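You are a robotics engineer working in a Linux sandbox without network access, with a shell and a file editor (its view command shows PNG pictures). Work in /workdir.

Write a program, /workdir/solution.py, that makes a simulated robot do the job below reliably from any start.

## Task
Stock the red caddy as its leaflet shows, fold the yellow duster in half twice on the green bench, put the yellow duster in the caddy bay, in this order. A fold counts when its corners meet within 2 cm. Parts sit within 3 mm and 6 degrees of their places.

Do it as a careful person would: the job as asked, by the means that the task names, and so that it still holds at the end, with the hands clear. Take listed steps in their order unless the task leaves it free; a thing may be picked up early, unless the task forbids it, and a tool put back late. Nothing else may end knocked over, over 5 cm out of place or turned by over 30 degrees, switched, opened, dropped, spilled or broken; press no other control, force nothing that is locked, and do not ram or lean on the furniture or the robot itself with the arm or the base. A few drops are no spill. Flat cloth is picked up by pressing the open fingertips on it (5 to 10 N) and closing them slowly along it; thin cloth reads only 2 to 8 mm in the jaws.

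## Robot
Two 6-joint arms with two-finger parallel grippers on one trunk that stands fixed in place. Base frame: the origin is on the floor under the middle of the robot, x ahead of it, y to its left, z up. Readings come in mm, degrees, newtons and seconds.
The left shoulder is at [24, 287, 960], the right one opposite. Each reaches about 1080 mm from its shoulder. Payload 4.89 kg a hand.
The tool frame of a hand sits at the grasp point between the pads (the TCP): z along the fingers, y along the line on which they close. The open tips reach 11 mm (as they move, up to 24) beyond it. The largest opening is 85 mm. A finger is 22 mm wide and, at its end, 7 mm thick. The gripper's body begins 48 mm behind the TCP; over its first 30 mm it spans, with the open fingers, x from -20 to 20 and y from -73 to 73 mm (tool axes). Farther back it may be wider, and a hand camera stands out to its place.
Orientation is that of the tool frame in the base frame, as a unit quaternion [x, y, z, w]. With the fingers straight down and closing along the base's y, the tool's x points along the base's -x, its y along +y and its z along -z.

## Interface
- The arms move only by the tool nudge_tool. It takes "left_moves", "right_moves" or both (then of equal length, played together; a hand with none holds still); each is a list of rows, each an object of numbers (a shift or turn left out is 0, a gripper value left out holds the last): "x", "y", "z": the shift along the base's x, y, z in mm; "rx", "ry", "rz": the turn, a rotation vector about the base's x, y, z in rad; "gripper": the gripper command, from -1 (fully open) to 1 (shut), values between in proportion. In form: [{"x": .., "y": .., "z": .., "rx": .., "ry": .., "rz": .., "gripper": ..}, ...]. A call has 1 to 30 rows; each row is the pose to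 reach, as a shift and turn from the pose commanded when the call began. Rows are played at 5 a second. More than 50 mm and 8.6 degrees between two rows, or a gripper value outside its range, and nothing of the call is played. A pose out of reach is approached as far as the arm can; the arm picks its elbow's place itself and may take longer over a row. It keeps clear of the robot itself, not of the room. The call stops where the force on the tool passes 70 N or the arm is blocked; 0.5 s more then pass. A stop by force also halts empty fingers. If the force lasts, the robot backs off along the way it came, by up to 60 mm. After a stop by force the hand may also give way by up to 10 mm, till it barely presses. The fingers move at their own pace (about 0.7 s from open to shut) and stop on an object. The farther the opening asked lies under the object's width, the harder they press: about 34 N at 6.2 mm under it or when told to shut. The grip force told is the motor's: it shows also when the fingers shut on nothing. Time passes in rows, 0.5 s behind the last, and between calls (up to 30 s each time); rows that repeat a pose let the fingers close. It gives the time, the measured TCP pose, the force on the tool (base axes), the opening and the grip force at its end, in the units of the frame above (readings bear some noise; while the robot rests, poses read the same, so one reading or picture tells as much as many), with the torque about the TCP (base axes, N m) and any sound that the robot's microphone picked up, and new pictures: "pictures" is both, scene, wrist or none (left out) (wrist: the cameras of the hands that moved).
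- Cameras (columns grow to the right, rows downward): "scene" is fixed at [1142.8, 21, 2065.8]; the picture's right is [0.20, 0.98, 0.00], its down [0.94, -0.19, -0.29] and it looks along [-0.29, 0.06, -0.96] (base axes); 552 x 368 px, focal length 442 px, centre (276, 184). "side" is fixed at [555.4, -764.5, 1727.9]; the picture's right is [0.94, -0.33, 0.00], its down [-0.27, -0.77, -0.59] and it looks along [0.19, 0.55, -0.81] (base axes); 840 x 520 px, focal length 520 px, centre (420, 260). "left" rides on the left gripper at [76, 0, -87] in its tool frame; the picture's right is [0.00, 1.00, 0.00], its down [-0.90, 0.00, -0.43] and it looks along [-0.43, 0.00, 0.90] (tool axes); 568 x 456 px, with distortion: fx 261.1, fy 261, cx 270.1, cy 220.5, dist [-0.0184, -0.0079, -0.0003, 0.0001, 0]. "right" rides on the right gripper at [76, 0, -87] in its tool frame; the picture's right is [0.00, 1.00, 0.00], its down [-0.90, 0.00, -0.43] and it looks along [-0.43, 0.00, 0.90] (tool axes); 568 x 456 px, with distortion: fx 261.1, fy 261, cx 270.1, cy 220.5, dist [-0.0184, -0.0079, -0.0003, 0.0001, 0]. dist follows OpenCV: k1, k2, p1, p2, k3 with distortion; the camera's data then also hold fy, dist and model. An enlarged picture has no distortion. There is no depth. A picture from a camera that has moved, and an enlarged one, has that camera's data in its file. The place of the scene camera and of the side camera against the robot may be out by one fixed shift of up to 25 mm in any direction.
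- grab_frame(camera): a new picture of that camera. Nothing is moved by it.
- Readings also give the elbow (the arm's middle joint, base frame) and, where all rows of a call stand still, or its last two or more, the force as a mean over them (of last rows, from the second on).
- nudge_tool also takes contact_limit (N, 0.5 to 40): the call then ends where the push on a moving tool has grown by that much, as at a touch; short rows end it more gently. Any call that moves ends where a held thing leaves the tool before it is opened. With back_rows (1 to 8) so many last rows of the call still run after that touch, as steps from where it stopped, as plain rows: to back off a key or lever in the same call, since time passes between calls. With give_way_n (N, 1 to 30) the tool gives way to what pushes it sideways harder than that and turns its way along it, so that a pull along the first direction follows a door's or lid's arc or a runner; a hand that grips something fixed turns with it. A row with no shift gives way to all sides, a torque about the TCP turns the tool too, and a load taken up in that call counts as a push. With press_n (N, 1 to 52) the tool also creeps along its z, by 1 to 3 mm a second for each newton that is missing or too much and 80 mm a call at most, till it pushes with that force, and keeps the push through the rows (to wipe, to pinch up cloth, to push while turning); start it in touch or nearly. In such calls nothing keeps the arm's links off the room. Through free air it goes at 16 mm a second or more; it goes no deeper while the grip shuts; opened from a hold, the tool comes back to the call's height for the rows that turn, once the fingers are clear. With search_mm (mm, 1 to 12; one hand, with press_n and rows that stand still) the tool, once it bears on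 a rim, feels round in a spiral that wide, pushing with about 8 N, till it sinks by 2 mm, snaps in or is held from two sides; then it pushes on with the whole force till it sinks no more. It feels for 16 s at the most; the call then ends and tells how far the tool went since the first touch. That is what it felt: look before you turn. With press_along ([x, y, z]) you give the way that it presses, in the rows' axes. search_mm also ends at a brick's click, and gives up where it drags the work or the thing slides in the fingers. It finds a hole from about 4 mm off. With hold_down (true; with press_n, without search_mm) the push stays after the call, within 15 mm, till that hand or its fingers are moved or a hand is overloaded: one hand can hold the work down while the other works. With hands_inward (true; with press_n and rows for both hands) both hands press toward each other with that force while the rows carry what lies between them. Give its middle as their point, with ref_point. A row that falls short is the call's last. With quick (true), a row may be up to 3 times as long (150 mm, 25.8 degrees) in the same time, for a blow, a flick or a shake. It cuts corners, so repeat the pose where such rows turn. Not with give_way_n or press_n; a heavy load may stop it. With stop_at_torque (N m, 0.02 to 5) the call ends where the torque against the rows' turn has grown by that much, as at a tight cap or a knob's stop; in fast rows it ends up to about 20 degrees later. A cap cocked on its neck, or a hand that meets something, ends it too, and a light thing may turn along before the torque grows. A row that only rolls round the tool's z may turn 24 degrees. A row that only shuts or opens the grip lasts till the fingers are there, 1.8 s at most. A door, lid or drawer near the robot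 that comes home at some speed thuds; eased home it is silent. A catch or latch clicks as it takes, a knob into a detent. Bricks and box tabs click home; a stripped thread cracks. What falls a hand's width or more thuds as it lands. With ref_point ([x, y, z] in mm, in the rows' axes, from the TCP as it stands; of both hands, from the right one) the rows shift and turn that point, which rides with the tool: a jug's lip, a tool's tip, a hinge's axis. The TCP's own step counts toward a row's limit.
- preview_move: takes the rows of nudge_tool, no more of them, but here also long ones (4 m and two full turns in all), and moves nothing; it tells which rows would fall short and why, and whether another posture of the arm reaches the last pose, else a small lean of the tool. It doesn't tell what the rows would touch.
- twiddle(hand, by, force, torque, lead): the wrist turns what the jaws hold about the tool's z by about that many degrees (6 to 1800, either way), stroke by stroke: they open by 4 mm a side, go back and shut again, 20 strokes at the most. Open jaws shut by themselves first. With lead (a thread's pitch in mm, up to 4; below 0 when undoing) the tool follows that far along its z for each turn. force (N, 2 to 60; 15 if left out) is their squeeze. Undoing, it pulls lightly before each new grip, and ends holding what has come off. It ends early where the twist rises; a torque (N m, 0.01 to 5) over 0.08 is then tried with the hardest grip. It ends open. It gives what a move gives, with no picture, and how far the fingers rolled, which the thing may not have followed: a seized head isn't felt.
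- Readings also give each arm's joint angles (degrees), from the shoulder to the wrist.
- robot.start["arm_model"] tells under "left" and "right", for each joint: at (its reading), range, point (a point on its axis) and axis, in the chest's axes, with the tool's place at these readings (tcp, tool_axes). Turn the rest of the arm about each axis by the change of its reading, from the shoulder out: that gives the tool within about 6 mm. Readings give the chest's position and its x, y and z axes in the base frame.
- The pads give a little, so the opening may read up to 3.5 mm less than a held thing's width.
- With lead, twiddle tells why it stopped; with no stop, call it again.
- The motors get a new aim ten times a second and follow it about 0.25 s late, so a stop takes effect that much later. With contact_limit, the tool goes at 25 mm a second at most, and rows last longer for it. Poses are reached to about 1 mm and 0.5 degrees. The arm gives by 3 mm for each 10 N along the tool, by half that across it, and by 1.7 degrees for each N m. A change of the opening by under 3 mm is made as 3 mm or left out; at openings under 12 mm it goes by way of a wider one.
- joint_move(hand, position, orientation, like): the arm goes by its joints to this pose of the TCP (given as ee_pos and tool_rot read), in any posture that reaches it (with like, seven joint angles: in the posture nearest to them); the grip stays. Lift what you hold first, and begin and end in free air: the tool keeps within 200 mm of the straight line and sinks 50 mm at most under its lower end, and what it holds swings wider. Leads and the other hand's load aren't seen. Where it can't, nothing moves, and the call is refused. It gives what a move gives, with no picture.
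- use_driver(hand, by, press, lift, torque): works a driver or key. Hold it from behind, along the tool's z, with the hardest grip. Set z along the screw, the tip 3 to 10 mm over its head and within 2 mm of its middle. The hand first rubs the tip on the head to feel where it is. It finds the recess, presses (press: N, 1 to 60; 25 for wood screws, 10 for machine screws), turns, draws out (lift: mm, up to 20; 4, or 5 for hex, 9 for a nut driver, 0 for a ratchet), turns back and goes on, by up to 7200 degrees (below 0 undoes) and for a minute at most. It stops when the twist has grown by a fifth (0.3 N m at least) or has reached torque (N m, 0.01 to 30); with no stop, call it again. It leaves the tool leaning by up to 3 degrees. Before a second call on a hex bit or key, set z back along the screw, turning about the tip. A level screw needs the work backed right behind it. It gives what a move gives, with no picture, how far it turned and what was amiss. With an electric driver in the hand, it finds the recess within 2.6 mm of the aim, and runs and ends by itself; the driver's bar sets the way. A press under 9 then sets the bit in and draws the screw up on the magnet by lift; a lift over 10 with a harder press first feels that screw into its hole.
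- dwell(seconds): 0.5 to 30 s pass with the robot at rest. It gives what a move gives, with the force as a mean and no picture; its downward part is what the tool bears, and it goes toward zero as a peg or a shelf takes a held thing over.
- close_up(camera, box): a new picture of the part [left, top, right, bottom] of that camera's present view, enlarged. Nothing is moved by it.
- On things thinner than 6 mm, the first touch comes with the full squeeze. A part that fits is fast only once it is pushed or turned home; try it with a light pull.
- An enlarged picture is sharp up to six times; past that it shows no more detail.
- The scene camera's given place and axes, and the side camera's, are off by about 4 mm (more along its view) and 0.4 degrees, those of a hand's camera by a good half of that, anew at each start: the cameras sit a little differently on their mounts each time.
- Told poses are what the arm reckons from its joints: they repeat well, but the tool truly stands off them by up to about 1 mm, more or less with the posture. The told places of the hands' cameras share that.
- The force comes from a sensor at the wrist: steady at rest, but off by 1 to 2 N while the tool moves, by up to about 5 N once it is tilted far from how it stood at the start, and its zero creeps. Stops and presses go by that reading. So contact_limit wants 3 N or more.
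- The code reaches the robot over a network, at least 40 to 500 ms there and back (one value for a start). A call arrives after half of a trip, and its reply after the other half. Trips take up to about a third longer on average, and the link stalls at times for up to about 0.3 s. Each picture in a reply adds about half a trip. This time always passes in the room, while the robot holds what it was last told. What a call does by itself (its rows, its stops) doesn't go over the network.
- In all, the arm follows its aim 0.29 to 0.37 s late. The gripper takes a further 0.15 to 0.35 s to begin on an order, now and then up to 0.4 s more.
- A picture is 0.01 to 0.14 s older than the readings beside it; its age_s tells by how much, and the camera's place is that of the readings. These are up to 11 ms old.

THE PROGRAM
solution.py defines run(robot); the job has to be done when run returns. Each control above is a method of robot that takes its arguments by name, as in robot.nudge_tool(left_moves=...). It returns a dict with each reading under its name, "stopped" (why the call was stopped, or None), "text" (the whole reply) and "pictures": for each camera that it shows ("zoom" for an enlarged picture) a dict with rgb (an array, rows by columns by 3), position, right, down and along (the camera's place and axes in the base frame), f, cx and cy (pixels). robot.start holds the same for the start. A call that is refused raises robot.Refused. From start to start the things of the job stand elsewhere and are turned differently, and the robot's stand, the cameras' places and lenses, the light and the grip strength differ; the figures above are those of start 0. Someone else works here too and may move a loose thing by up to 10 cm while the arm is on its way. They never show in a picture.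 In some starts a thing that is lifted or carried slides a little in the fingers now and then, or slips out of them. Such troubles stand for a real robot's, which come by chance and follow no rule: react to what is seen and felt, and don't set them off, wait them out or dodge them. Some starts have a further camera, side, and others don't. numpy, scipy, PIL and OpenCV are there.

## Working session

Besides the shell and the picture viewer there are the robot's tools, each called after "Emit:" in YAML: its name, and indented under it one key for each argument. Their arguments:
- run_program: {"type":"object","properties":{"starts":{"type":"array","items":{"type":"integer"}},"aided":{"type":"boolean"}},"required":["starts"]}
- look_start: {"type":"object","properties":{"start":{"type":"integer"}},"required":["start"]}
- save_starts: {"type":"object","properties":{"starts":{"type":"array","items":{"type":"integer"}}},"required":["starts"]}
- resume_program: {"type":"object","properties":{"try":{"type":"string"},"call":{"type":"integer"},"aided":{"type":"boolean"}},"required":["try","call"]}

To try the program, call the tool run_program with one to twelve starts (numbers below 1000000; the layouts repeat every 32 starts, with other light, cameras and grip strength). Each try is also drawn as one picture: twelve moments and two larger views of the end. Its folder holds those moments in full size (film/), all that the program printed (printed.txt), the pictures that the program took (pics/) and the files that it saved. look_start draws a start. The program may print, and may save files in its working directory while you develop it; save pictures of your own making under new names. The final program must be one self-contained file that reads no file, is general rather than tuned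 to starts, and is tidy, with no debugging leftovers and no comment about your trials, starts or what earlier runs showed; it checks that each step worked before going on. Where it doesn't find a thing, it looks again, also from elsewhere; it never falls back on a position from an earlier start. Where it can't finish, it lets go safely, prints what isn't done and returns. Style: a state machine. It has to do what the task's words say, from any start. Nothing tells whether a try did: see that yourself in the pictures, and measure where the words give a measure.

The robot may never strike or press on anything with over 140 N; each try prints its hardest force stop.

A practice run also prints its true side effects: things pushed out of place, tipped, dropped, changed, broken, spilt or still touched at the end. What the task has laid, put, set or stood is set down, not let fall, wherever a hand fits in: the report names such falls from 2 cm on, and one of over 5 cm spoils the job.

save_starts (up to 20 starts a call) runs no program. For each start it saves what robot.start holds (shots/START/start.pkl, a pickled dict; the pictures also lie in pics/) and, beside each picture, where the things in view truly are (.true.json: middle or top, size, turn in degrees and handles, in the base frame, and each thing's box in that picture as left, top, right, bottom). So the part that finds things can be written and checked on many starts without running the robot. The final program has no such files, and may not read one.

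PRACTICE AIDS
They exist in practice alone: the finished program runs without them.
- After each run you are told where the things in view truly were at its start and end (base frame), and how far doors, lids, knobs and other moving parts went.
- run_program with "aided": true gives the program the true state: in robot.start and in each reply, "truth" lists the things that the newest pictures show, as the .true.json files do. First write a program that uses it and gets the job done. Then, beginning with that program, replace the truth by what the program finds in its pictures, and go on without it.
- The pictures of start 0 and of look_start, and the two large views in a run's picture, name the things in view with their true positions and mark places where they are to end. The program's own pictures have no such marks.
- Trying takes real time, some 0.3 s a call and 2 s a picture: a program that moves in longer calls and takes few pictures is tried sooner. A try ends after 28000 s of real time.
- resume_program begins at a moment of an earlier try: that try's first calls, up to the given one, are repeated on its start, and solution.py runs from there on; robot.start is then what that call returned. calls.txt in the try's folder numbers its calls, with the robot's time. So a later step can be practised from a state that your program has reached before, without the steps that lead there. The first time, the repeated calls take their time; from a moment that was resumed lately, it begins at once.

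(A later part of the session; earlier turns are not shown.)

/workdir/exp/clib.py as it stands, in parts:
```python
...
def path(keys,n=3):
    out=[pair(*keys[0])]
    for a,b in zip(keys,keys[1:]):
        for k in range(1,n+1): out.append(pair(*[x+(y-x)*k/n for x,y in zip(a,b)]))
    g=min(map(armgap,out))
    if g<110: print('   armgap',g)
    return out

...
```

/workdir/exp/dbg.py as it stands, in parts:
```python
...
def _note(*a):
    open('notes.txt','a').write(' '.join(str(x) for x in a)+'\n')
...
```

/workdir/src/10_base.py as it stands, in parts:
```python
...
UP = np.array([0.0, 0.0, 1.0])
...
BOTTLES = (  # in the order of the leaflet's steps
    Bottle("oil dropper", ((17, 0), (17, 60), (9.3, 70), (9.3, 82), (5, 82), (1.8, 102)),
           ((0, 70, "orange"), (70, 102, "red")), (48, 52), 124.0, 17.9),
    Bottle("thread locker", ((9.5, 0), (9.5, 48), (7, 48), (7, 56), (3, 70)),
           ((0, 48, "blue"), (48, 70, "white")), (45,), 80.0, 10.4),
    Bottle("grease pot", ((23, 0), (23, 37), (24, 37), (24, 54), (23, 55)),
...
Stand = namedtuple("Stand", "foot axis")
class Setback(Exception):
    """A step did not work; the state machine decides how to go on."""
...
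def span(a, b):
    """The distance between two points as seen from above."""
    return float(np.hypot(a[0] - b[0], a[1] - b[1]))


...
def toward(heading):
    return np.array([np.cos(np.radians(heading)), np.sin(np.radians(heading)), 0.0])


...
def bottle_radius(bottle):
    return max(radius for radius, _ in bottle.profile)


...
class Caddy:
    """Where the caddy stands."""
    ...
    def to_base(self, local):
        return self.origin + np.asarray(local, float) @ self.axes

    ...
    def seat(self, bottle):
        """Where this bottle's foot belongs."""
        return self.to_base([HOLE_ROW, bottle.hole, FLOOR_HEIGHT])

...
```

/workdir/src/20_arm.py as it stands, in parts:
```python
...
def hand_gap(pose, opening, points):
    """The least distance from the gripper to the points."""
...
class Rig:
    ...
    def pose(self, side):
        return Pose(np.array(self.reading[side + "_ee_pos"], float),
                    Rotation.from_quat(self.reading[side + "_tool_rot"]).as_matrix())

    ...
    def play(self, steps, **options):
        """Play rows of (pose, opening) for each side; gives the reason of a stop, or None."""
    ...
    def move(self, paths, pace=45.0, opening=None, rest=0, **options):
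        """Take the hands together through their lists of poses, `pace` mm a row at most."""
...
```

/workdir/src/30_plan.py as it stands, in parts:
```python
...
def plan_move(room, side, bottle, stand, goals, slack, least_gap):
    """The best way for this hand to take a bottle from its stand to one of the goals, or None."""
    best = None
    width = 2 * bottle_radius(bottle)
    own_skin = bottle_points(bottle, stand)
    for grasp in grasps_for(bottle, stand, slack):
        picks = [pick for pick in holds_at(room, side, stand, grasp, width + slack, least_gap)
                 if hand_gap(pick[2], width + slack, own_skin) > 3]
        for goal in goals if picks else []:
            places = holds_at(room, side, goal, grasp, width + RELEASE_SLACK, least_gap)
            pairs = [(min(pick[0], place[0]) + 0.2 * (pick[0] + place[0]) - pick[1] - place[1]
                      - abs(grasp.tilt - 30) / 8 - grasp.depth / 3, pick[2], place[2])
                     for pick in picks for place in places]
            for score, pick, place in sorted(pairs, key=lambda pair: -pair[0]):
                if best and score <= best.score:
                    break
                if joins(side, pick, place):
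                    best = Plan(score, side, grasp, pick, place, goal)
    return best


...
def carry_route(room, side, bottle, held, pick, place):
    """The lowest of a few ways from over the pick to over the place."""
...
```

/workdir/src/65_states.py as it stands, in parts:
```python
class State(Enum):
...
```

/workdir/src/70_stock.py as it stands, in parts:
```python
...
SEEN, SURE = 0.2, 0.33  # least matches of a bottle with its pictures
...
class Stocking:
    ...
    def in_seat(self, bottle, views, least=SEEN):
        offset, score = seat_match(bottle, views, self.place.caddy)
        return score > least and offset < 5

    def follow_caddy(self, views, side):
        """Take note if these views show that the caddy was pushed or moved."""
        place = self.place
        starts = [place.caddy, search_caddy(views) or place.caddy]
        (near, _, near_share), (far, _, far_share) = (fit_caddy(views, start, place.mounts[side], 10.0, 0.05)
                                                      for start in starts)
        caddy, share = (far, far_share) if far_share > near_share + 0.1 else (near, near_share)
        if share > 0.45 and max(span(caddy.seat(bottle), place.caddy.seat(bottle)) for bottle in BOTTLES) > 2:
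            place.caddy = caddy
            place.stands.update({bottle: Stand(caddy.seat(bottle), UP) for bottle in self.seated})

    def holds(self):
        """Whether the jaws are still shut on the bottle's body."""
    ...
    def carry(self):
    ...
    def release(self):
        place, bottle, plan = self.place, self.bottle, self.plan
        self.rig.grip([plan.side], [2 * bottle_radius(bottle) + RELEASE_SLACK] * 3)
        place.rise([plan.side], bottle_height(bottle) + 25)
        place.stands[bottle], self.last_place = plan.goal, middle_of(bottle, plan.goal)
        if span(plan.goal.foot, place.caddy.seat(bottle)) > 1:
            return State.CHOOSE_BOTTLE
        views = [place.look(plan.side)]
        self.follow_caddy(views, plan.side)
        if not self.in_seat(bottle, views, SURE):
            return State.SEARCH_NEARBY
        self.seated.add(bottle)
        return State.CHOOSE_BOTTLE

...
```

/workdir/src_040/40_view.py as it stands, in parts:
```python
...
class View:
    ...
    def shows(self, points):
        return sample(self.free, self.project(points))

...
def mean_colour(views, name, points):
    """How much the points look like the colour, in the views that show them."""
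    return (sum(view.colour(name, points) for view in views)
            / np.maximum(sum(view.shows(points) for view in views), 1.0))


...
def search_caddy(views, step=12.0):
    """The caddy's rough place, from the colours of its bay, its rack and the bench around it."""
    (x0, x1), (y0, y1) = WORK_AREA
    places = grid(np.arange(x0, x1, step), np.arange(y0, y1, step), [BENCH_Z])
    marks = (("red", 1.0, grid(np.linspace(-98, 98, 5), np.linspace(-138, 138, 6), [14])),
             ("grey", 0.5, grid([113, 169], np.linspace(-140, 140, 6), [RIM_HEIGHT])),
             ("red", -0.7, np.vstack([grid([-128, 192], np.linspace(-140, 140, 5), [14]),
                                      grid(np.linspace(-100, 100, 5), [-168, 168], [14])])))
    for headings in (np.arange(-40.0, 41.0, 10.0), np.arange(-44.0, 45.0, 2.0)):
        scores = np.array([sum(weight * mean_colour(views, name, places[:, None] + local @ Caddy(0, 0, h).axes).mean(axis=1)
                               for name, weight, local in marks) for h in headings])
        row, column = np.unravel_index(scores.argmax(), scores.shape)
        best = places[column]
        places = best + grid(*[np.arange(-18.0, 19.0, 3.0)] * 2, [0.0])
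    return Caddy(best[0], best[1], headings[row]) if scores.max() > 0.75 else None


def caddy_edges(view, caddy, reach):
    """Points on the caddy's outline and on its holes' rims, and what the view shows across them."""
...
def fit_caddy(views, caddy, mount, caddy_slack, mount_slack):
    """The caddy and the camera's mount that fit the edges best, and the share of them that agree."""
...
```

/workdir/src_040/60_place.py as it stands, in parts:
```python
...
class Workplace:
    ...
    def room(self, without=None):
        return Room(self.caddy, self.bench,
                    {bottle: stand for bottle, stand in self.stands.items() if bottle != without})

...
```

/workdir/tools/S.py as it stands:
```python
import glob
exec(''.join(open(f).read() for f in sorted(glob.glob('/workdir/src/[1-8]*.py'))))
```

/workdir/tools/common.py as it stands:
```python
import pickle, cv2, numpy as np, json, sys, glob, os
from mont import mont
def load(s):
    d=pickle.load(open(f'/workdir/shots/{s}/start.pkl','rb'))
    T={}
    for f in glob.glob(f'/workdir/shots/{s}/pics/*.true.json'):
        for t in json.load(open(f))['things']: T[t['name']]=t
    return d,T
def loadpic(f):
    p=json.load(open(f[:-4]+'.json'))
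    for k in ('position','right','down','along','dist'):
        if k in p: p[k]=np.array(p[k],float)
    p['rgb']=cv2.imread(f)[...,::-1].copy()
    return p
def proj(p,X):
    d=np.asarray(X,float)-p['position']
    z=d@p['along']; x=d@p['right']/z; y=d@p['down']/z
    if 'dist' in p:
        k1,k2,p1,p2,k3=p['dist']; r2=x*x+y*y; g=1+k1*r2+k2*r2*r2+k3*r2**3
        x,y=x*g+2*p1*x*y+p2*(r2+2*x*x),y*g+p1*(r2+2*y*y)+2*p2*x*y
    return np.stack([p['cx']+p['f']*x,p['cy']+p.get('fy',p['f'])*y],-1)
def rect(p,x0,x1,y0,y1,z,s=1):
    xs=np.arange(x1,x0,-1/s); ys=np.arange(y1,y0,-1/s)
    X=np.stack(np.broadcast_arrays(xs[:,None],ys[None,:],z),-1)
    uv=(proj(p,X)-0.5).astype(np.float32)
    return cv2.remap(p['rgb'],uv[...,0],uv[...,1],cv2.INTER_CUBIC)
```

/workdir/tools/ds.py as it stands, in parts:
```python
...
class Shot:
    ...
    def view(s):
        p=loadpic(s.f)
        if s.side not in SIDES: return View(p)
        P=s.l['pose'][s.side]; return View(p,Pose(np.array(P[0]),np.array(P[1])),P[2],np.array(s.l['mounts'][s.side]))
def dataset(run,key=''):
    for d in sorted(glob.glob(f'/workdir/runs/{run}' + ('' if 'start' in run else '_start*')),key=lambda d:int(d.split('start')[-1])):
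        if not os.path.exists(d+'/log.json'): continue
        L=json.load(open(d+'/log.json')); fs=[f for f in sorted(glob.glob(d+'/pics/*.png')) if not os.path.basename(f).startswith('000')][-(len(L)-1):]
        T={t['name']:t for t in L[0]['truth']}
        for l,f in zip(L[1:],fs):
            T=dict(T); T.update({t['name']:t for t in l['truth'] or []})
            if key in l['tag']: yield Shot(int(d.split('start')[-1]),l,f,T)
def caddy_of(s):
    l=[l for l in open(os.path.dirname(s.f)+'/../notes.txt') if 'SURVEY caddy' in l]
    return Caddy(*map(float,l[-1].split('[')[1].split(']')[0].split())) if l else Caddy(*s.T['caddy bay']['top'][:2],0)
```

```bash
cd /workdir && for s in 1 2; do echo == $s; grep -vE "^ *[0-9]+ +[0-9]+s [0-9]+ (RELEASE)" runs/041_start$s/notes.txt | sed 's/np.float64//g; s/  */ /g' | cut -c1-150; done
```

```text
== 1
 4 4s 3 FIND_CADDY 
 46 31s 9 SURVEY caddy [ 824.3 -290.4 -0.2] bench 599.0746083047738 -0.2 mounts [-0.3 -1.9 -2.6 -0.1 -0.2 -0.1] [ 0.9 1. 1. -0.3 -0. 0. ] gre 0.6 lea 
 56 6s 10 HOVER oil d err [ 0.6 -0.1 0. ] tilt 0 axis [0.0, 0.0, 1.0] right (30, 48, 6.0, 20.0) score 13.8
 66 6s 11 GRASP oil d err [ 0.6 -0.1 0. ] tilt 0 axis [0.0, 0.0, 1.0] w 33.5 off [-309. -195.9 -3.6] F [-1.1, -1.7, 3.0]
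 76 7s 11 CARRY oil d err [ 0.6 -0.1 0. ] tilt 0 axis [0.0, 0.0, 1.0] w 33.5 off [ 0. 0.7 54.9] F [1.0, 0.7, 1.8]
 80 3s 11 LOWER oil d err [ 0.6 -0.1 0. ] tilt 0 axis [0.0, 0.0, 1.0] w 33.5 off [-0.1 0.1 0.4] F [0.6, 0.9, 3.7]
 !! ###### sabotage threa right 0
 stop 108.8 ['contact_limit'] row 15 (right hand): the force on the tool changed by as much as was asked; the
 label thread locker 1.0
 140 17s 17 SEARCH_NEARBY threa err [ 0.9 -0.8 -0.7] tilt 90 axis [0.99, 0.12, 0.0]
 140 1s 17 HOVER threa err [ 0.9 -0.8 -0.7] tilt 90 axis [0.99, 0.12, 0.0]
 156 8s 17 ROLL_CLEAR threa err [ 0.9 -0.8 -0.7] tilt 90 axis [0.99, 0.12, 0.0]
 label thread locker 1.0
 176 15s 20 SEARCH_NEARBY threa err [ 1.2 -1. -0.7] tilt 90 axis [0.99, 0.12, 0.0]
 176 1s 20 HOVER threa err [ 1.2 -1. -0.7] tilt 90 axis [0.99, 0.12, 0.0]
 192 8s 20 ROLL_CLEAR threa err [ 1.2 -1. -0.7] tilt 90 axis [0.99, 0.12, 0.0]
 label thread locker 1.0
 212 15s 23 SEARCH_NEARBY threa err [ 0.4 -0.2 -0.7] tilt 90 axis [0.99, 0.11, 0.0]
 222 5s 24 HOVER threa err [-0.1 -0.6 -0.7] tilt 90 axis [0.99, 0.12, 0.0] right (90, 41, 21.0, 10.0) score -9.8
 226 3s 25 GRASP threa err [-0.1 -0.6 -0.7] tilt 90 axis [0.99, 0.12, 0.0] w 18.9 off [ 28.6 -47.3 -0.5] F [0.3, 0.2, 0.8]
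 235 6s 25 CARRY threa err [-0.1 -0.6 -0.7] tilt 90 axis [0.99, 0.12, 0.0] w 18.9 off [ 0.5 0.2 25.1] F [-0.4, -0.3, 0.8]
 237 2s 25 LOWER threa err [-0.1 -0.6 -0.7] tilt 90 axis [0.99, 0.12, 0.0] w 18.9 off [0.8 0.1 0.4] F [0.0, -0.5, 1.8]
 243 2s 26 HOVER threa err [ 1.3 -0.4 -0.7] tilt 90 axis [-0.86, 0.51, 0.0] right (66, 28.0, 21.0, 20.0) score 4.9
 248 4s 27 GRASP threa err [ 1.3 -0.4 -0.7] tilt 90 axis [-0.86, 0.51, 0.0] w 18.9 off [105.8 11.1 -3.7] F [0.6, 1.4, 3.5]
 256 6s 27 CARRY threa err [ 1.3 -0.4 -0.7] tilt 90 axis [-0.86, 0.51, 0.0] w 18.9 off [-0.4 -0.9 35. ] F [-3.2, -2.1, -1.9]
 259 2s 27 LOWER threa err [ 1.3 -0.4 -0.7] tilt 90 axis [-0.86, 0.51, 0.0] w 18.9 off [ 0.4 0.4 -0.6] F [-1.9, -2.6, -0.3]
 265 2s 28 HOVER threa err [ 0.2 -0.1 0. ] tilt 0 axis [0.0, 0.0, 1.0] right (30, 45, 6.0, 20.0) score 10.4
 274 6s 29 GRASP threa err [ 0.2 -0.1 0. ] tilt 0 axis [0.0, 0.0, 1.0] w 18.9 off [-304. -156.1 -4. ] F [-1.0, -1.6, -1.0]
 280 5s 29 CARRY threa err [ 0.2 -0.1 0. ] tilt 0 axis [0.0, 0.0, 1.0] w 18.9 off [-0.1 0.1 55.1] F [0.2, -1.0, 1.5]
 284 4s 29 LOWER threa err [ 0.2 -0.1 0. ] tilt 0 axis [0.0, 0.0, 1.0] w 18.9 off [-0.2 0.4 0.1] F [1.2, -0.1, 2.2]
 292 3s 31 HOVER greas err [-0.1 -0.5 0.5] tilt 0 axis [0.0, 0.0, 1.0] right (30, 46, 6.0, 20.0) score 13.8
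 298 4s 32 GRASP greas err [-0.1 -0.5 0.5] tilt 0 axis [0.0, 0.0, 1.0] w 46.8 off [-323.9 -33.1 -3.9] F [-0.9, -0.8, 0.0]
 304 6s 32 CARRY greas err [-0.1 -0.5 0.5] tilt 0 axis [0.0, 0.0, 1.0] w 46.8 off [ 0.1 0.3 55. ] F [0.8, 0.6, 0.7]
 308 3s 32 LOWER greas err [-0.1 -0.5 0.5] tilt 0 axis [0.0, 0.0, 1.0] w 46.8 off [ 0. -0.2 0.4] F [0.9, 0.5, 3.0]
 !! ###### sabotage seala rack -90
 stop 342.0 ['contact_limit'] row 15 (right hand): the force on the tool changed by as much as was asked; the
 378 15s 38 SEARCH_NEARBY seala err [188.4 57.4 25.3] tilt 90 axis [0.0, 0.0, 1.0]
 411 23s 43 SEARCH_BENCH seala
 label sealant stick 0.92
 437 18s 46 SEARCH_NEARBY seala err [ 0.6 -1. -0.2] tilt 90 axis [0.03, -1.0, 0.0]
 448 7s 47 HOVER seala err [ 0. 1.6 -0.2] tilt 90 axis [0.04, -1.0, 0.0] right (44, 30.0, 21.0, 20.0) score 5.4
 464 12s 48 GRASP seala err [ 0. 1.6 -0.2] tilt 90 axis [0.04, -1.0, 0.0] w 26.4 off [ 53.7 46.3 -14.2] F [-9.0, -2.2, 5.5]
 473 8s 48 CARRY seala err [ 0. 1.6 -0.2] tilt 90 axis [0.04, -1.0, 0.0] w 23.6 off [ 0. 0.5 29.8] F [-1.8, -1.3, -1.6]
 476 2s 48 LOWER seala err [ 0. 1.6 -0.2] tilt 90 axis [0.04, -1.0, 0.0] w 23.6 off [ 0.6 -0.2 -1.1] F [-2.9, -2.0, 0.2]
 484 6s 50 HOVER seala err [16.9 3.8 21.5] tilt 90 axis [0.0, 0.0, 1.0] right (30, 64, 6.0, 20.0) score 13.7
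 !! Setback the sealant stick is not between the fingers
 487 2s 51 GRASP seala err [16.9 3.8 21.5] tilt 90 axis [0.0, 0.0, 1.0] w 44.3 off [-303.7 -64.4 -3.3] F [-1.6, -1.2, -0.3]
 491 2s 51 LET_GO seala err [16.9 3.8 21.5] tilt 90 axis [0.0, 0.0, 1.0] w 36.3 off [-303.6 -64.1 88.3] F [-1.4, -0.6, -1.1]
 label sealant stick 1.0
 !! caddy now [ 719.8 -406.2 -48.3]
 509 15s 54 SEARCH_NEARBY seala err [ 0.1 -0.5 -0.2] tilt 90 axis [-1.0, -0.07, 0.0]
 517 5s 55 HOVER seala err [ 0.5 -0.3 -0.2] tilt 90 axis [-1.0, -0.08, 0.0] right (66, 30.0, 21.0, 20.0) score -1.4
 526 6s 56 GRASP seala err [ 0.5 -0.3 -0.2] tilt 90 axis [-1.0, -0.08, 0.0] w 23.6 off [ -45.7 -138.2 -3.9] F [0.7, 1.0, 2.0]
 534 7s 56 CARRY seala err [ 0.5 -0.3 -0.2] tilt 90 axis [-1.0, -0.08, 0.0] w 23.6 off [ 0.3 -0.4 30.5] F [-2.2, -2.2, -1.4]
 537 2s 56 LOWER seala err [ 0.5 -0.3 -0.2] tilt 90 axis [-1.0, -0.08, 0.0] w 23.6 off [-0.3 0.4 -0.5] F [-2.2, -2.4, 0.3]
 544 4s 57 HOVER seala err [ 0.2 -0.4 0.5] tilt 0 axis [0.0, 0.0, 1.0] right (30, 64, 6.0, 20.0) score 14.2
 551 5s 58 GRASP seala err [ 0.2 -0.4 0.5] tilt 0 axis [0.0, 0.0, 1.0] w 23.6 off [-127.5 296.3 -3.6] F [-1.4, -0.9, -0.2]
 560 7s 58 CARRY seala err [ 0.2 -0.4 0.5] tilt 0 axis [0.0, 0.0, 1.0] w 23.6 off [-0.4 0.5 55.3] F [-0.9, -0.9, -1.3]
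 564 4s 58 LOWER seala err [ 0.2 -0.4 0.5] tilt 0 axis [0.0, 0.0, 1.0] w 23.6 off [-0.1 -0.2 0.6] F [-1.8, -1.2, 0.7]
 572 4s 60 HOVER leak err [-0.5 -0.2 0. ] tilt 0 axis [0.0, 0.0, 1.0] right (30, 52, 6.0, 20.0) score 13.9
 582 7s 61 GRASP leak err [-0.5 -0.2 0. ] tilt 0 axis [0.0, 0.0, 1.0] w 39.7 off [-87.8 435.1 -3.6] F [-1.6, -1.7, 2.4]
 592 12s 61 CARRY leak err [-0.5 -0.2 0. ] tilt 0 axis [0.0, 0.0, 1.0] w 39.7 off [ 0.1 -0.3 55. ] F [0.7, 0.7, 1.5]
 596 5s 61 LOWER leak err [-0.5 -0.2 0. ] tilt 0 axis [0.0, 0.0, 1.0] w 39.7 off [0.6 0.5 0.9] F [0.7, 1.1, 3.6]
 !! ###### sabotage graph near -90
 stop 623.9 ['contact_limit'] row 15 (right hand): the force on the tool changed by as much as was asked; the
 label graphite puffer -0.54
 654 19s 67 SEARCH_NEARBY graph err [ 0.2 0.3 -0.7] tilt 90 axis [-0.68, -0.74, -0.0]
 654 1s 67 HOVER graph err [ 0.2 0.3 -0.7] tilt 90 axis [-0.68, -0.74, -0.0]
 678 15s 67 ROLL_CLEAR graph err [ 0.2 0.3 -0.7] tilt 90 axis [-0.68, -0.74, -0.0]
 label graphite puffer -0.58
 694 15s 70 SEARCH_NEARBY graph err [ 1. -0.1 -0.7] tilt 90 axis [-0.68, -0.73, -0.0]
 705 6s 71 HOVER graph err [ 0.6 0.4 -0.7] tilt 90 axis [-0.67, -0.74, 0.0] right (66, 54, 21.0, 20.0) score 1.7
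 713 5s 72 GRASP graph err [ 0.6 0.4 -0.7] tilt 90 axis [-0.67, -0.74, 0.0] w 28.8 off [ -31.6 -136.8 -25.8] F [0.4, -0.3, 2.0]
 721 7s 72 CARRY graph err [ 0.6 0.4 -0.7] tilt 90 axis [-0.67, -0.74, 0.0] w 28.8 off [ 0.1 0.5 34.9] F [-2.9, -3.6, -1.2]
 724 3s 72 LOWER graph err [ 0.6 0.4 -0.7] tilt 90 axis [-0.67, -0.74, 0.0] w 28.8 off [ 0.2 0.1 -0.7] F [-2.4, -3.5, -0.1]
 730 3s 73 HOVER graph err [0.6 0.1 0. ] tilt 0 axis [0.0, 0.0, 1.0] right (30, 58, 6.0, 20.0) score 13.7
 737 4s 74 GRASP graph err [0.6 0.1 0. ] tilt 0 axis [0.0, 0.0, 1.0] w 28.8 off [-44.4 366.6 -3.9] F [-1.2, -1.3, -0.3]
 747 8s 74 CARRY graph err [0.6 0.1 0. ] tilt 0 axis [0.0, 0.0, 1.0] w 28.8 off [-0.2 -0. 55. ] F [0.4, 0.2, 2.4]
 750 3s 74 LOWER graph err [0.6 0.1 0. ] tilt 0 axis [0.0, 0.0, 1.0] w 28.8 off [ 0.1 -0.1 0.1] F [1.2, 0.3, 3.9]
== 2
 3 3s 3 FIND_CADDY 
 45 31s 9 SURVEY caddy [ 874.7 -239.6 -0.1] bench 648.0 0.0 mounts [ 0.9 -2.1 2.5 0.2 0.1 -0.1] [-0.9 1.8 4.2 -0.2 -0.3 0.2] gre 0.9 lea 1.9 oil 0.2 g
 56 6s 10 HOVER oil d err [0.8 0.8 0. ] tilt 0 axis [0.0, 0.0, 1.0] right (30, 48, 6.0, 20.0) score 14.4
 66 6s 11 GRASP oil d err [0.8 0.8 0. ] tilt 0 axis [0.0, 0.0, 1.0] w 33.5 off [-289.3 -189.6 -4. ] F [-0.5, -0.7, 1.0]
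 74 6s 11 CARRY oil d err [0.8 0.8 0. ] tilt 0 axis [0.0, 0.0, 1.0] w 33.5 off [-0.2 -0.2 54.9] F [0.4, -0.1, -0.8]
 stop 80.7 ['press_n', 'press_along', 'search_mm'] row 3 (right hand): it sank and bears again, or is held from two sides; the com
 81 5s 11 LOWER oil d err [0.8 0.8 0. ] tilt 0 axis [0.0, 0.0, 1.0] w 33.5 off [-0.4 0.4 0.4] F [-0.3, 0.9, 0.8]
 !! ###### sabotage threa left 180
 stop 108.4 ['contact_limit'] row 15 (right hand): the force on the tool changed by as much as was asked; the
 label thread locker 1.0
 139 18s 17 SEARCH_NEARBY threa err [ 0.8 -0. -0.7] tilt 90 axis [-1.0, -0.06, 0.0]
 139 2s 17 HOVER threa err [ 0.8 -0. -0.7] tilt 90 axis [-1.0, -0.06, 0.0]
 159 9s 17 ROLL_CLEAR threa err [ 0.8 -0. -0.7] tilt 90 axis [-1.0, -0.06, 0.0]
 label thread locker 1.0
 176 14s 20 SEARCH_NEARBY threa err [ 0.7 0. -0.7] tilt 90 axis [-1.0, -0.06, 0.0]
 176 2s 20 HOVER threa err [ 0.7 0. -0.7] tilt 90 axis [-1.0, -0.06, 0.0]
 196 9s 20 ROLL_CLEAR threa err [ 0.7 0. -0.7] tilt 90 axis [-1.0, -0.06, 0.0]
 label thread locker 1.0
 212 14s 23 SEARCH_NEARBY threa err [ 1.1 0.1 -0.7] tilt 90 axis [-1.0, -0.06, 0.0]
 212 1s 23 HOVER threa err [ 1.1 0.1 -0.7] tilt 90 axis [-1.0, -0.06, 0.0]
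 233 11s 23 ROLL_CLEAR threa err [ 1.1 0.1 -0.7] tilt 90 axis [-1.0, -0.06, 0.0]
 label thread locker 1.0
 249 15s 26 SEARCH_NEARBY threa err [ 0.7 -0.1 0.3] tilt 90 axis [-1.0, -0.06, 0.0]
 259 6s 27 HOVER threa err [-0.2 0.6 0.3] tilt 90 axis [-1.0, -0.06, 0.0] right (90, 41, 21.0, 10.0) score -10.2
 267 5s 28 GRASP threa err [-0.2 0.6 0.3] tilt 90 axis [-1.0, -0.06, 0.0] w 18.9 off [ 22.1 182.3 -0.7] F [-0.4, 0.1, 0.3]
 274 5s 28 CARRY threa err [-0.2 0.6 0.3] tilt 90 axis [-1.0, -0.06, 0.0] w 18.9 off [ 0.1 0. 25.6] F [0.4, -0.2, 0.6]
 276 2s 28 LOWER threa err [-0.2 0.6 0.3] tilt 90 axis [-1.0, -0.06, 0.0] w 18.9 off [0.9 0.6 0.1] F [-0.2, 0.0, 1.8]
 282 3s 29 HOVER threa err [ 1.2 0.7 -0.7] tilt 90 axis [-0.86, 0.51, 0.0] right (66, 41, 21.0, 20.0) score 3.8
 290 7s 30 GRASP threa err [ 1.2 0.7 -0.7] tilt 90 axis [-0.86, 0.51, 0.0] w 18.9 off [ 99.3 29.9 -17.4] F [0.8, -0.1, 0.4]
 297 6s 30 CARRY threa err [ 1.2 0.7 -0.7] tilt 90 axis [-0.86, 0.51, 0.0] w 18.9 off [-0.1 -0.4 35.2] F [-1.0, -0.6, -0.3]
 300 2s 30 LOWER threa err [ 1.2 0.7 -0.7] tilt 90 axis [-0.86, 0.51, 0.0] w 18.9 off [-0.1 0.6 -0.6] F [-0.9, 0.1, 1.0]
 306 3s 31 HOVER threa err [-0.7 0.3 0. ] tilt 0 axis [0.0, 0.0, 1.0] right (36, 45, 6.0, 20.0) score 2.5
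 314 5s 32 GRASP threa err [-0.7 0.3 0. ] tilt 0 axis [0.0, 0.0, 1.0] w 18.9 off [-301.5 -156. -3.6] F [-0.4, 0.3, 0.8]
 321 5s 32 CARRY threa err [-0.7 0.3 0. ] tilt 0 axis [0.0, 0.0, 1.0] w 18.9 off [-0.1 0.2 55.1] F [-0.6, 0.0, -0.4]
 stop 332.1 ['press_n', 'press_along', 'search_mm'] row 3 (right hand): it sank and bears again, or is held from two sides; the com
 332 11s 32 LOWER threa err [-0.7 0.3 0. ] tilt 0 axis [0.0, 0.0, 1.0] w 18.9 off [-2.3 -0.7 0.2] F [0.1, 1.0, -0.5]
 341 4s 34 HOVER greas err [-0.5 0. 0.5] tilt 0 axis [0.0, 0.0, 1.0] right (30, 46, 6.0, 20.0) score 13.9
 350 5s 35 GRASP greas err [-0.5 0. 0.5] tilt 0 axis [0.0, 0.0, 1.0] w 46.4 off [-311.5 18.1 -3.9] F [-0.6, 0.1, 0.7]
 359 7s 35 CARRY greas err [-0.5 0. 0.5] tilt 0 axis [0.0, 0.0, 1.0] w 46.4 off [ 0.4 0.8 55. ] F [-0.1, 0.5, -0.9]
 363 3s 35 LOWER greas err [-0.5 0. 0.5] tilt 0 axis [0.0, 0.0, 1.0] w 46.4 off [-0.3 -0.2 0.3] F [0.5, 0.7, -0.6]
 !! ###### sabotage seala rack -90
 stop 393.7 ['contact_limit'] row 15 (right hand): the force on the tool changed by as much as was asked; the
 425 15s 41 SEARCH_NEARBY seala err [188.1 58. 25.3] tilt 90 axis [0.0, 0.0, 1.0]
 458 23s 46 SEARCH_BENCH seala
 label sealant stick 0.95
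 484 19s 49 SEARCH_NEARBY seala err [ 0.7 0.3 -0.2] tilt 90 axis [0.03, -1.0, 0.0]
 495 8s 50 HOVER seala err [-0.5 -0.5 -0.2] tilt 90 axis [0.03, -1.0, 0.0] right (58, 30.0, 21.0, 20.0) score 4.5
 513 13s 51 GRASP seala err [-0.5 -0.5 -0.2] tilt 90 axis [0.03, -1.0, 0.0] w 26.8 off [ 50.9 115.5 -7. ] F [-9.0, -1.1, 1.0]
 523 9s 51 CARRY seala err [-0.5 -0.5 -0.2] tilt 90 axis [0.03, -1.0, 0.0] w 23.1 off [ 0.7 -0.1 30.3] F [-0.6, -0.3, -0.3]
 525 2s 51 LOWER seala err [-0.5 -0.5 -0.2] tilt 90 axis [0.03, -1.0, 0.0] w 23.1 off [ 0.1 -0.1 1.7] F [-0.9, 0.0, 0.6]
 534 6s 53 HOVER seala err [ 0.5 0.8 -3.5] tilt 0 axis [0.0, 0.0, 1.0] right (36, 64, 6.0, 20.0) score 7.7
 543 6s 54 GRASP seala err [ 0.5 0.8 -3.5] tilt 0 axis [0.0, 0.0, 1.0] w 24.1 off [-307. -58.1 -3.3] F [-0.7, -0.6, 0.6]
 552 8s 54 CARRY seala err [ 0.5 0.8 -3.5] tilt 0 axis [0.0, 0.0, 1.0] w 24.1 off [ 0.4 -0.2 54.6] F [-0.4, 0.3, -0.1]
 556 3s 54 LOWER seala err [ 0.5 0.8 -3.5] tilt 0 axis [0.0, 0.0, 1.0] w 24.1 off [-0.1 -0.1 -3.4] F [-0.1, -0.1, 0.6]
 570 6s 56 HOVER leak err [0.7 0.5 0. ] tilt 0 axis [0.0, 0.0, 1.0] right (30, 52, 6.0, 20.0) score 13.3
 581 8s 57 GRASP leak err [0.7 0.5 0. ] tilt 0 axis [0.0, 0.0, 1.0] w 40.0 off [-145.6 312. -3.4] F [-0.3, 0.4, -0.5]
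 589 13s 57 CARRY leak err [0.7 0.5 0. ] tilt 0 axis [0.0, 0.0, 1.0] w 40.0 off [ 0.1 -0.2 55.2] F [-10.1, 0.3, 3.3]
 stop 595.6 ['press_n', 'press_along', 'search_mm'] row 3 (right hand): it sank and bears again, or is held from two sides; the com
 !! Setback the leak tester did not go down to its place
 596 10s 57 LOWER leak err [0.7 0.5 0. ] tilt 0 axis [0.0, 0.0, 1.0] w 40.0 off [-5.7 -1.2 25.8] F [-1.0, -0.5, -0.3]
 stop 605.9 ['contact_limit'] row 17 (right hand): the force on the tool changed by as much as was asked; the
 609 17s 57 LET_GO leak err [0.7 0.5 0. ] tilt 0 axis [0.0, 0.0, 1.0] w 52.0 off [-109.9 4.5 100.2] F [-1.0, 0.3, -0.5]
 label leak tester 1.0
 !! caddy now [ 858.2 -330.2 -34.5]
 632 26s 60 SEARCH_NEARBY leak err [ 0.5 0.1 -0.2] tilt 0 axis [0.0, 0.0, 1.0]
 643 12s 61 HOVER leak err [ 0.1 -0.1 -0.2] tilt 0 axis [0.0, 0.0, 1.0] right (30, 52, 6.0, 20.0) score 13.5
 654 12s 62 GRASP leak err [ 0.1 -0.1 -0.2] tilt 0 axis [0.0, 0.0, 1.0] w 40.0 off [-27.8 162. 0.7] F [-0.5, 0.9, -0.5]
 661 12s 62 CARRY leak err [ 0.1 -0.1 -0.2] tilt 0 axis [0.0, 0.0, 1.0] w 40.0 off [-0.4 0.3 55. ] F [-0.2, -0.1, -0.4]
 665 7s 62 LOWER leak err [ 0.1 -0.1 -0.2] tilt 0 axis [0.0, 0.0, 1.0] w 40.0 off [0.5 0.5 0.9] F [0.2, 0.9, 0.6]
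 !! ###### sabotage graph rack -90
 stop 687.1 [] row 25 (right hand): the held thing left the tool; the commanded pose is now th
 !! ###### failed stopped in row 25 (right hand): the held thing left the tool; the commanded pose is now the measured one
 690 2s 65 LET_GO graph err [0.5 0.5 0. ] tilt 0 axis [0.0, 0.0, 1.0] w 41.6 off [-30.9 20.6 86.9] F [-0.2, 0.6, -0.7]
 label graphite puffer 0.12
 708 15s 68 SEARCH_NEARBY graph err [ 0.8 1. -0.2] tilt 0 axis [0.0, 0.0, 1.0]
 716 5s 69 HOVER graph err [-0.1 0. -0.2] tilt 0 axis [0.0, 0.0, 1.0] right (30, 58, 6.0, 20.0) score 13.3
 726 6s 70 GRASP graph err [-0.1 0. -0.2] tilt 0 axis [0.0, 0.0, 1.0] w 28.3 off [-11.6 225.9 0.4] F [-0.5, 1.1, -0.6]
 734 7s 70 CARRY graph err [-0.1 0. -0.2] tilt 0 axis [0.0, 0.0, 1.0] w 28.3 off [-0.2 -0.2 54.3] F [-0.2, 0.1, -0.4]
 738 4s 70 LOWER graph err [-0.1 0. -0.2] tilt 0 axis [0.0, 0.0, 1.0] w 28.3 off [0.2 0.7 0.2] F [0.3, 0.5, 0.6]
```

```bash
cd /workdir && cat tools/ts.py tools/ds.py | head -70; python3 tools/sum.py 041_start0;  python3 tools/sum.py 041_start4; grep -E "ROLL|#####|left \(" runs/041_start[04]/notes.txt | cut -c1-120
```

```text
import sys; sys.path.insert(0,'/workdir/tools')
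from ds import *
from multiprocessing import Pool
jobs=[s for run in sys.argv[1:] for s in dataset(run,'RELEASE')]
def job(s):
    bay=s.T['caddy bay']; cad=caddy_of(s)
    if span(cad.origin,bay['top'])>4: cad=Caddy(*bay['top'][:2],bay['yaw']+90)
    P=np.array(s.l['pose'][s.side][0]); b=min(BOTTLES,key=lambda b:span(cad.seat(b),P)); T=s.T[b.name]
    off,sc=seat_match(b,[s.view()],cad)
    return b.name,round(sc,2),round(off,1),T['tilt'],s.f
with Pool(2) as p: R=p.map(job,jobs)
for b in BOTTLES:
    r=sorted(x[1:] for x in R if x[0]==b.name); print(b.name,len(r),[x[:3] for x in r[:4]],'median',r[len(r)//2][0],'maxoff',sorted(x[1] for x in r)[-3:],[x for x in r if x[2]>5])
from S import *
from common import *
import collections,time
np.set_printoptions(precision=2,suppress=True,linewidth=200)
class Shot:
    def __init__(s,start,l,f,T): s.start,s.l,s.f,s.T,s.tag=start,l,f,T,l['tag']; s.side=s.tag.split()[0]
    def view(s):
        p=loadpic(s.f)
        if s.side not in SIDES: return View(p)
        P=s.l['pose'][s.side]; return View(p,Pose(np.array(P[0]),np.array(P[1])),P[2],np.array(s.l['mounts'][s.side]))
def dataset(run,key=''):
    for d in sorted(glob.glob(f'/workdir/runs/{run}' + ('' if 'start' in run else '_start*')),key=lambda d:int(d.split('start')[-1])):
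        if not os.path.exists(d+'/log.json'): continue
        L=json.load(open(d+'/log.json')); fs=[f for f in sorted(glob.glob(d+'/pics/*.png')) if not os.path.basename(f).startswith('000')][-(len(L)-1):]
        T={t['name']:t for t in L[0]['truth']}
        for l,f in zip(L[1:],fs):
            T=dict(T); T.update({t['name']:t for t in l['truth'] or []})
            if key in l['tag']: yield Shot(int(d.split('start')[-1]),l,f,T)
def caddy_of(s):
    l=[l for l in open(os.path.dirname(s.f)+'/../notes.txt') if 'SURVEY caddy' in l]
    return Caddy(*map(float,l[-1].split('[')[1].split(']')[0].split())) if l else Caddy(*s.T['caddy bay']['top'][:2],0)
041_start0 !!sabotage threa near -90 !!failed r 6 (right hand): the held thing left th NEAR(threa err [-0.3 0.5 -0.2] tilt 0 axis [0.0, 0.0,) !!sabotage seala rack 90 NEAR(seala err [ 15. -13.9 25.2] tilt 90 axis [0.47, ) !! the sealant stick is not between the fingers NEAR(seala err [-0.5 0.8 -0.2] tilt 90 axis [-0.0, 1.) ROLL NEAR(seala err [-0.3 1. -0.2] tilt 90 axis [-0.0, 1.0) !!sabotage graph near 90 NEAR(graph err [-0.8 0.4 -0.7] tilt 90 axis [0.01, 1.) ROLL NEAR(graph err [-0.1 1.1 0.3] tilt 90 axis [0.01, 1.0)
041_start4 !!sabotage threa rack -90 NEAR(threa err [ 0.3 -0.8 -0.7] tilt 90 axis [0.08, -) ROLL NEAR(threa err [ 0.7 -0.6 -0.7] tilt 90 axis [0.08, -) !! r 6 (right hand): the held thing left the tool NEAR(threa err [ 0.9 0.3 -0.5] tilt 90 axis [0.86, 0.) search[it sank and bears agai] !! the grease pot did not go down to its place NEAR(greas err [0.6 0.2 0.3] tilt 0 axis [0.0, 0.0, 1) !!sabotage seala left 180 NEAR(seala err [ 0.5 0. -0.2] tilt 90 axis [-1.0, -0.) ROLL NEAR(seala err [ 0.1 -0.3 -0.2] tilt 90 axis [-1.0, -) !!sabotage graph right 0 NEAR(graph err [-0.3 -0.2 -0.7] tilt 90 axis [1.0, 0.) ROLL NEAR(graph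 err [-0.6 0.3 0.3] tilt 90 axis [1.0, 0.1,)
runs/041_start0/notes.txt:  !! ###### sabotage threa near -90
runs/041_start0/notes.txt:  !! ###### failed stopped in row 6 (right hand): the held thing left the tool; the commanded 
runs/041_start0/notes.txt:  !! ###### sabotage seala rack 90
runs/041_start0/notes.txt: 351  12s 35 ROLL_CLEAR seala err [-0.5  0.8 -0.2] tilt 90 axis [-0.0, 1.0, -0.0]
runs/041_start0/notes.txt:  !! ###### sabotage graph near 90
runs/041_start0/notes.txt: 541  13s 51 ROLL_CLEAR graph err [-0.8  0.4 -0.7] tilt 90 axis [0.01, 1.0, 0.0]
runs/041_start4/notes.txt:  !! ###### sabotage threa rack -90
runs/041_start4/notes.txt: 170  10s 17 ROLL_CLEAR threa err [ 0.3 -0.8 -0.7] tilt 90 axis [0.08, -1.0, 0.0]
runs/041_start4/notes.txt:  !! ###### sabotage seala left 180
runs/041_start4/notes.txt: 532  15s 48 ROLL_CLEAR seala err [ 0.5  0.  -0.2] tilt 90 axis [-1.0, -0.08, 0.0]
runs/041_start4/notes.txt:  !! ###### sabotage graph right 0
runs/041_start4/notes.txt: 733  11s 64 ROLL_CLEAR graph err [-0.3 -0.2 -0.7] tilt 90 axis [1.0, 0.09, -0.0]
```

```bash
cd /workdir && cat > tools/tc.py <<'EOF'
import sys; sys.path.insert(0,'/workdir/tools')
from ds import *
from multiprocessing import Pool
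jobs=[s for run in sys.argv[2:] for s in dataset(run,sys.argv[1])]
def job(s):
    bay=s.T['caddy bay']; cad=caddy_of(s)
    if span(cad.origin,bay['top'])>4: cad=Caddy(*bay['top'][:2],bay['yaw']+90)
    v=s.view(); m=np.array(s.l['mounts'][s.side]); t=time.time()
    local,_,_,_=caddy_edges(v,cad,2.5); shown=v.shows(cad.to_base(local)).sum()
    c,_,sh=fit_caddy([v],cad,m,10.0,0.05); t=time.time()-t
    rng=np.random.default_rng(s.start+len(s.f)+int(s.l['clock'])); a=rng.uniform(0,360); d=rng.uniform(15,100)
    wrong=Caddy(*(cad.place+[*(d*toward(a)[:2]),rng.uniform(-10,10)]))
    c2,_,sh2=fit_caddy([v],wrong,m,10.0,0.05)
    E=lambda c: max(span(c.seat(b),cad.seat(b)) for b in BOTTLES)
    return shown,sh,E(c),sh2,E(c2),t,s.f
with Pool(2) as p: R=p.map(job,jobs)
A=np.array([r[:6] for r in R]); print(len(A))
q=[0,2,10,50,90,98,100]
for i,n in enumerate(('shown','share','err','wrong share','wrong err','time')): print(n,np.percentile(A[:,i] if 'wrong' not in n else A[A[:,4]>4,i],q))
for r in sorted(R,key=lambda r:r[1])[:5]: print(np.array(r[:5]),r[6][-40:])
for r in sorted(R,key=lambda r:-r[2])[:4]: print(np.array(r[:5]),r[6][-40:])
EOF
python3 tools/tc.py RELEASE 038 035; python3 tools/tc.py HOVER 038 035
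```

```text
120
shown [ 57.75  58.52  62.53 166.43 246.15 253.2  256.5 ]
share [0.25 0.31 0.33 0.48 0.58 0.67 0.7 ]
err [0.09 0.13 0.25 0.52 1.04 1.5  1.75]
wrong share [0.   0.02 0.04 0.09 0.14 0.19 0.22]
wrong err [ 21.    27.17  35.95  60.74  96.84 110.6  120.2 ]
time [0.04 0.04 0.04 0.05 0.07 0.09 0.14]
[212.53   0.25   0.52   0.11  37.18] kdir/runs/038_start33/pics/139_right.png
[206.34   0.28   0.47   0.09  38.86] kdir/runs/038_start43/pics/214_right.png
[201.38   0.31   0.83   0.09  92.29] kdir/runs/035_start17/pics/138_right.png
[205.09   0.31   1.27   0.05  60.41] kdir/runs/035_start14/pics/138_right.png
[205.44   0.32   1.52   0.06  48.08] kdir/runs/038_start38/pics/164_right.png
[207.52   0.33   1.75   0.12  60.72] kdir/runs/038_start50/pics/138_right.png
[206.23   0.32   1.56   0.09  54.85] kdir/runs/038_start37/pics/133_right.png
[205.44   0.32   1.52   0.06  48.08] kdir/runs/038_start38/pics/164_right.png
[62.54  0.49  1.46  0.13 79.93] kdir/runs/038_start48/pics/047_right.png
148
shown [  0.     3.76   9.    28.   121.29 249.2  324.68]
share [0.   0.05 0.15 0.43 0.81 0.93 0.96]
err [ 0.    0.07  0.37  1.15  3.85 10.89 14.72]
wrong share [0.   0.   0.   0.03 0.2  0.39 0.49]
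wrong err [  9.19  18.24  30.27  67.21 100.2  111.28 124.55]
time [0.01 0.02 0.03 0.03 0.05 0.09 0.11]
[ 0.    0.    0.    0.   75.51] kdir/runs/038_start41/pics/112_right.png
[ 0.    0.    0.    0.   18.29] rkdir/runs/035_start6/pics/121_right.png
[ 0.    0.    0.    0.   82.64] rkdir/runs/035_start6/pics/139_right.png
[ 8.    0.05  4.81  0.   24.41] kdir/runs/038_start37/pics/043_right.png
[  4.     0.05   0.39   0.   112.11] kdir/runs/035_start18/pics/203_right.png
[21.33  0.15 14.72  0.35 20.12] rkdir/runs/035_start2/pics/121_right.png
[24.06  0.15 12.72  0.   56.36] kdir/runs/038_start41/pics/093_right.png
[26.    0.22 11.3   0.1  27.37] kdir/runs/035_start20/pics/027_right.png
[27.53  0.22 10.86  0.02 79.16] kdir/runs/038_start52/pics/027_right.png
```

```bash
cd /workdir && cat > tools/ed.py <<'EOF'
def sub(f,a,b,n=1):
    p='/workdir/src/'+f; s=open(p).read(); assert s.count(a)>=1,(f,a)
    if n==1: assert s.count(a)==1,(f,a,s.count(a))
    open(p,'w').write(s.replace(a,b))
EOF
python3 - <<'EOF'
import sys; sys.path.insert(0,'tools')
from ed import sub
sub('30_plan.py','''                 if hand_gap(pick[2], width + slack, own_skin) > 3]''','''                 if hand_gap(pick[2], width + slack, own_skin) > 3 and hand_gap(pick[2], width, room.things.data) > 1]''')
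sub('70_stock.py','''        """Take note if these views show that the caddy was pushed or moved."""''','''        """Take note if the caddy was pushed or moved; gives whether these views show it where it is noted."""''')
sub('70_stock.py','''            place.stands.update({bottle: Stand(caddy.seat(bottle), UP) for bottle in self.seated})
''','''            place.stands.update({bottle: Stand(caddy.seat(bottle), UP) for bottle in self.seated})
        return share > 0.45 or near_share > 0.27 and span(near.origin, place.caddy.origin) < 5
''')
sub('70_stock.py','''        self.follow_caddy(views, plan.side)
        if not self.in_seat(bottle, views, SURE):''','''        if not (self.follow_caddy(views, plan.side) and self.in_seat(bottle, views, SURE)):''')
sub('40_view.py','''        scores = np.array([sum(weight * mean_colour(views, name, places[:, None] + local @ Caddy(0, 0, h).axes).mean(axis=1)
                               for name, weight, local in marks) for h in headings])
''','''        scores = np.array([sum(weight * mean_colour(views, name, places[:, None] + local @ axes).mean(axis=1)
                               for name, weight, local in marks)
                           for axes in (Caddy(0, 0, heading).axes for heading in headings)])
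''')
EOF
cat > exp/drop.py <<'EOF'

def hook(S,stocking,folding,place):
    rig=place.rig; count=Counter(); choose=S[State.CHOOSE_BOTTLE].action; carry=S[State.CARRY].action
    if globals().get('NOSIDE',1): place.fixed_cameras=['scene']
    def ch():
        n=choose()
        return State.FINISH if n is State.INSPECT_RACK and not globals().get('WHOLE') else n
    def drop():
        b=stocking.bottle; plan=stocking.plan; count[b]+=1
        rng=np.random.default_rng(int(abs(place.caddy.place[1])*1000)+BOTTLES.index(b))
        if count[b]>1 or rng.random()<0.15: return carry()
        route=carry_route(place.room(without=b),plan.side,b,stocking.held,rig.pose(plan.side),plan.place)
        k=int(rng.uniform(0.15,1.0)*len(route))+1; k=min(k,len(route)); _note('  !! ###### drop',b.name[:5],k,'of',len(route))
        rows=[(p,None if i<k-3 else 2*bottle_radius(b)+5) for i,p in enumerate(route[:k+2])]
        rig.move({plan.side:[route[0]]},pace=25.0); rig.play({plan.side:rows+rows[-1:]})
        raise Setback('dropped')
    S[State.CHOOSE_BOTTLE]=S[State.CHOOSE_BOTTLE]._replace(action=ch)
    S[State.CARRY]=S[State.CARRY]._replace(action=drop)
EOF
./mk exp/drop.py exp/dbg.py; python3 tools/tw.py
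```

```text
oil dr near r~r~ r~r~ r~r~ rr | rack r~r~ r~r~ r~r~ rr | right -r~ -r~ -r~ -r | out -- r~r~ r~r~ rr
thread near -- -- -- -- | rack -- -- -- -- | right -- -- -- -- | out -- -- -- r~r~
grease near rr rr rr rr | rack rr rr rr rr | right rr rr r~r r~r | out rr rr rr rr
sealan near -- -- -- r~r~ | rack -- -- -- r~r~ | right -- -- -- -r~ | out -- -- -- --
leak t near r~r~ rr~ rr rr | rack r~r~ rr~ rr rr | right r~r~ r~r~ r~r r~r | out r~r~ r~r~ rr rr
graphi near -- -- -- rr | rack -- -- -- rr | right -- -- -- -r | out -- -- -- r~r~
```

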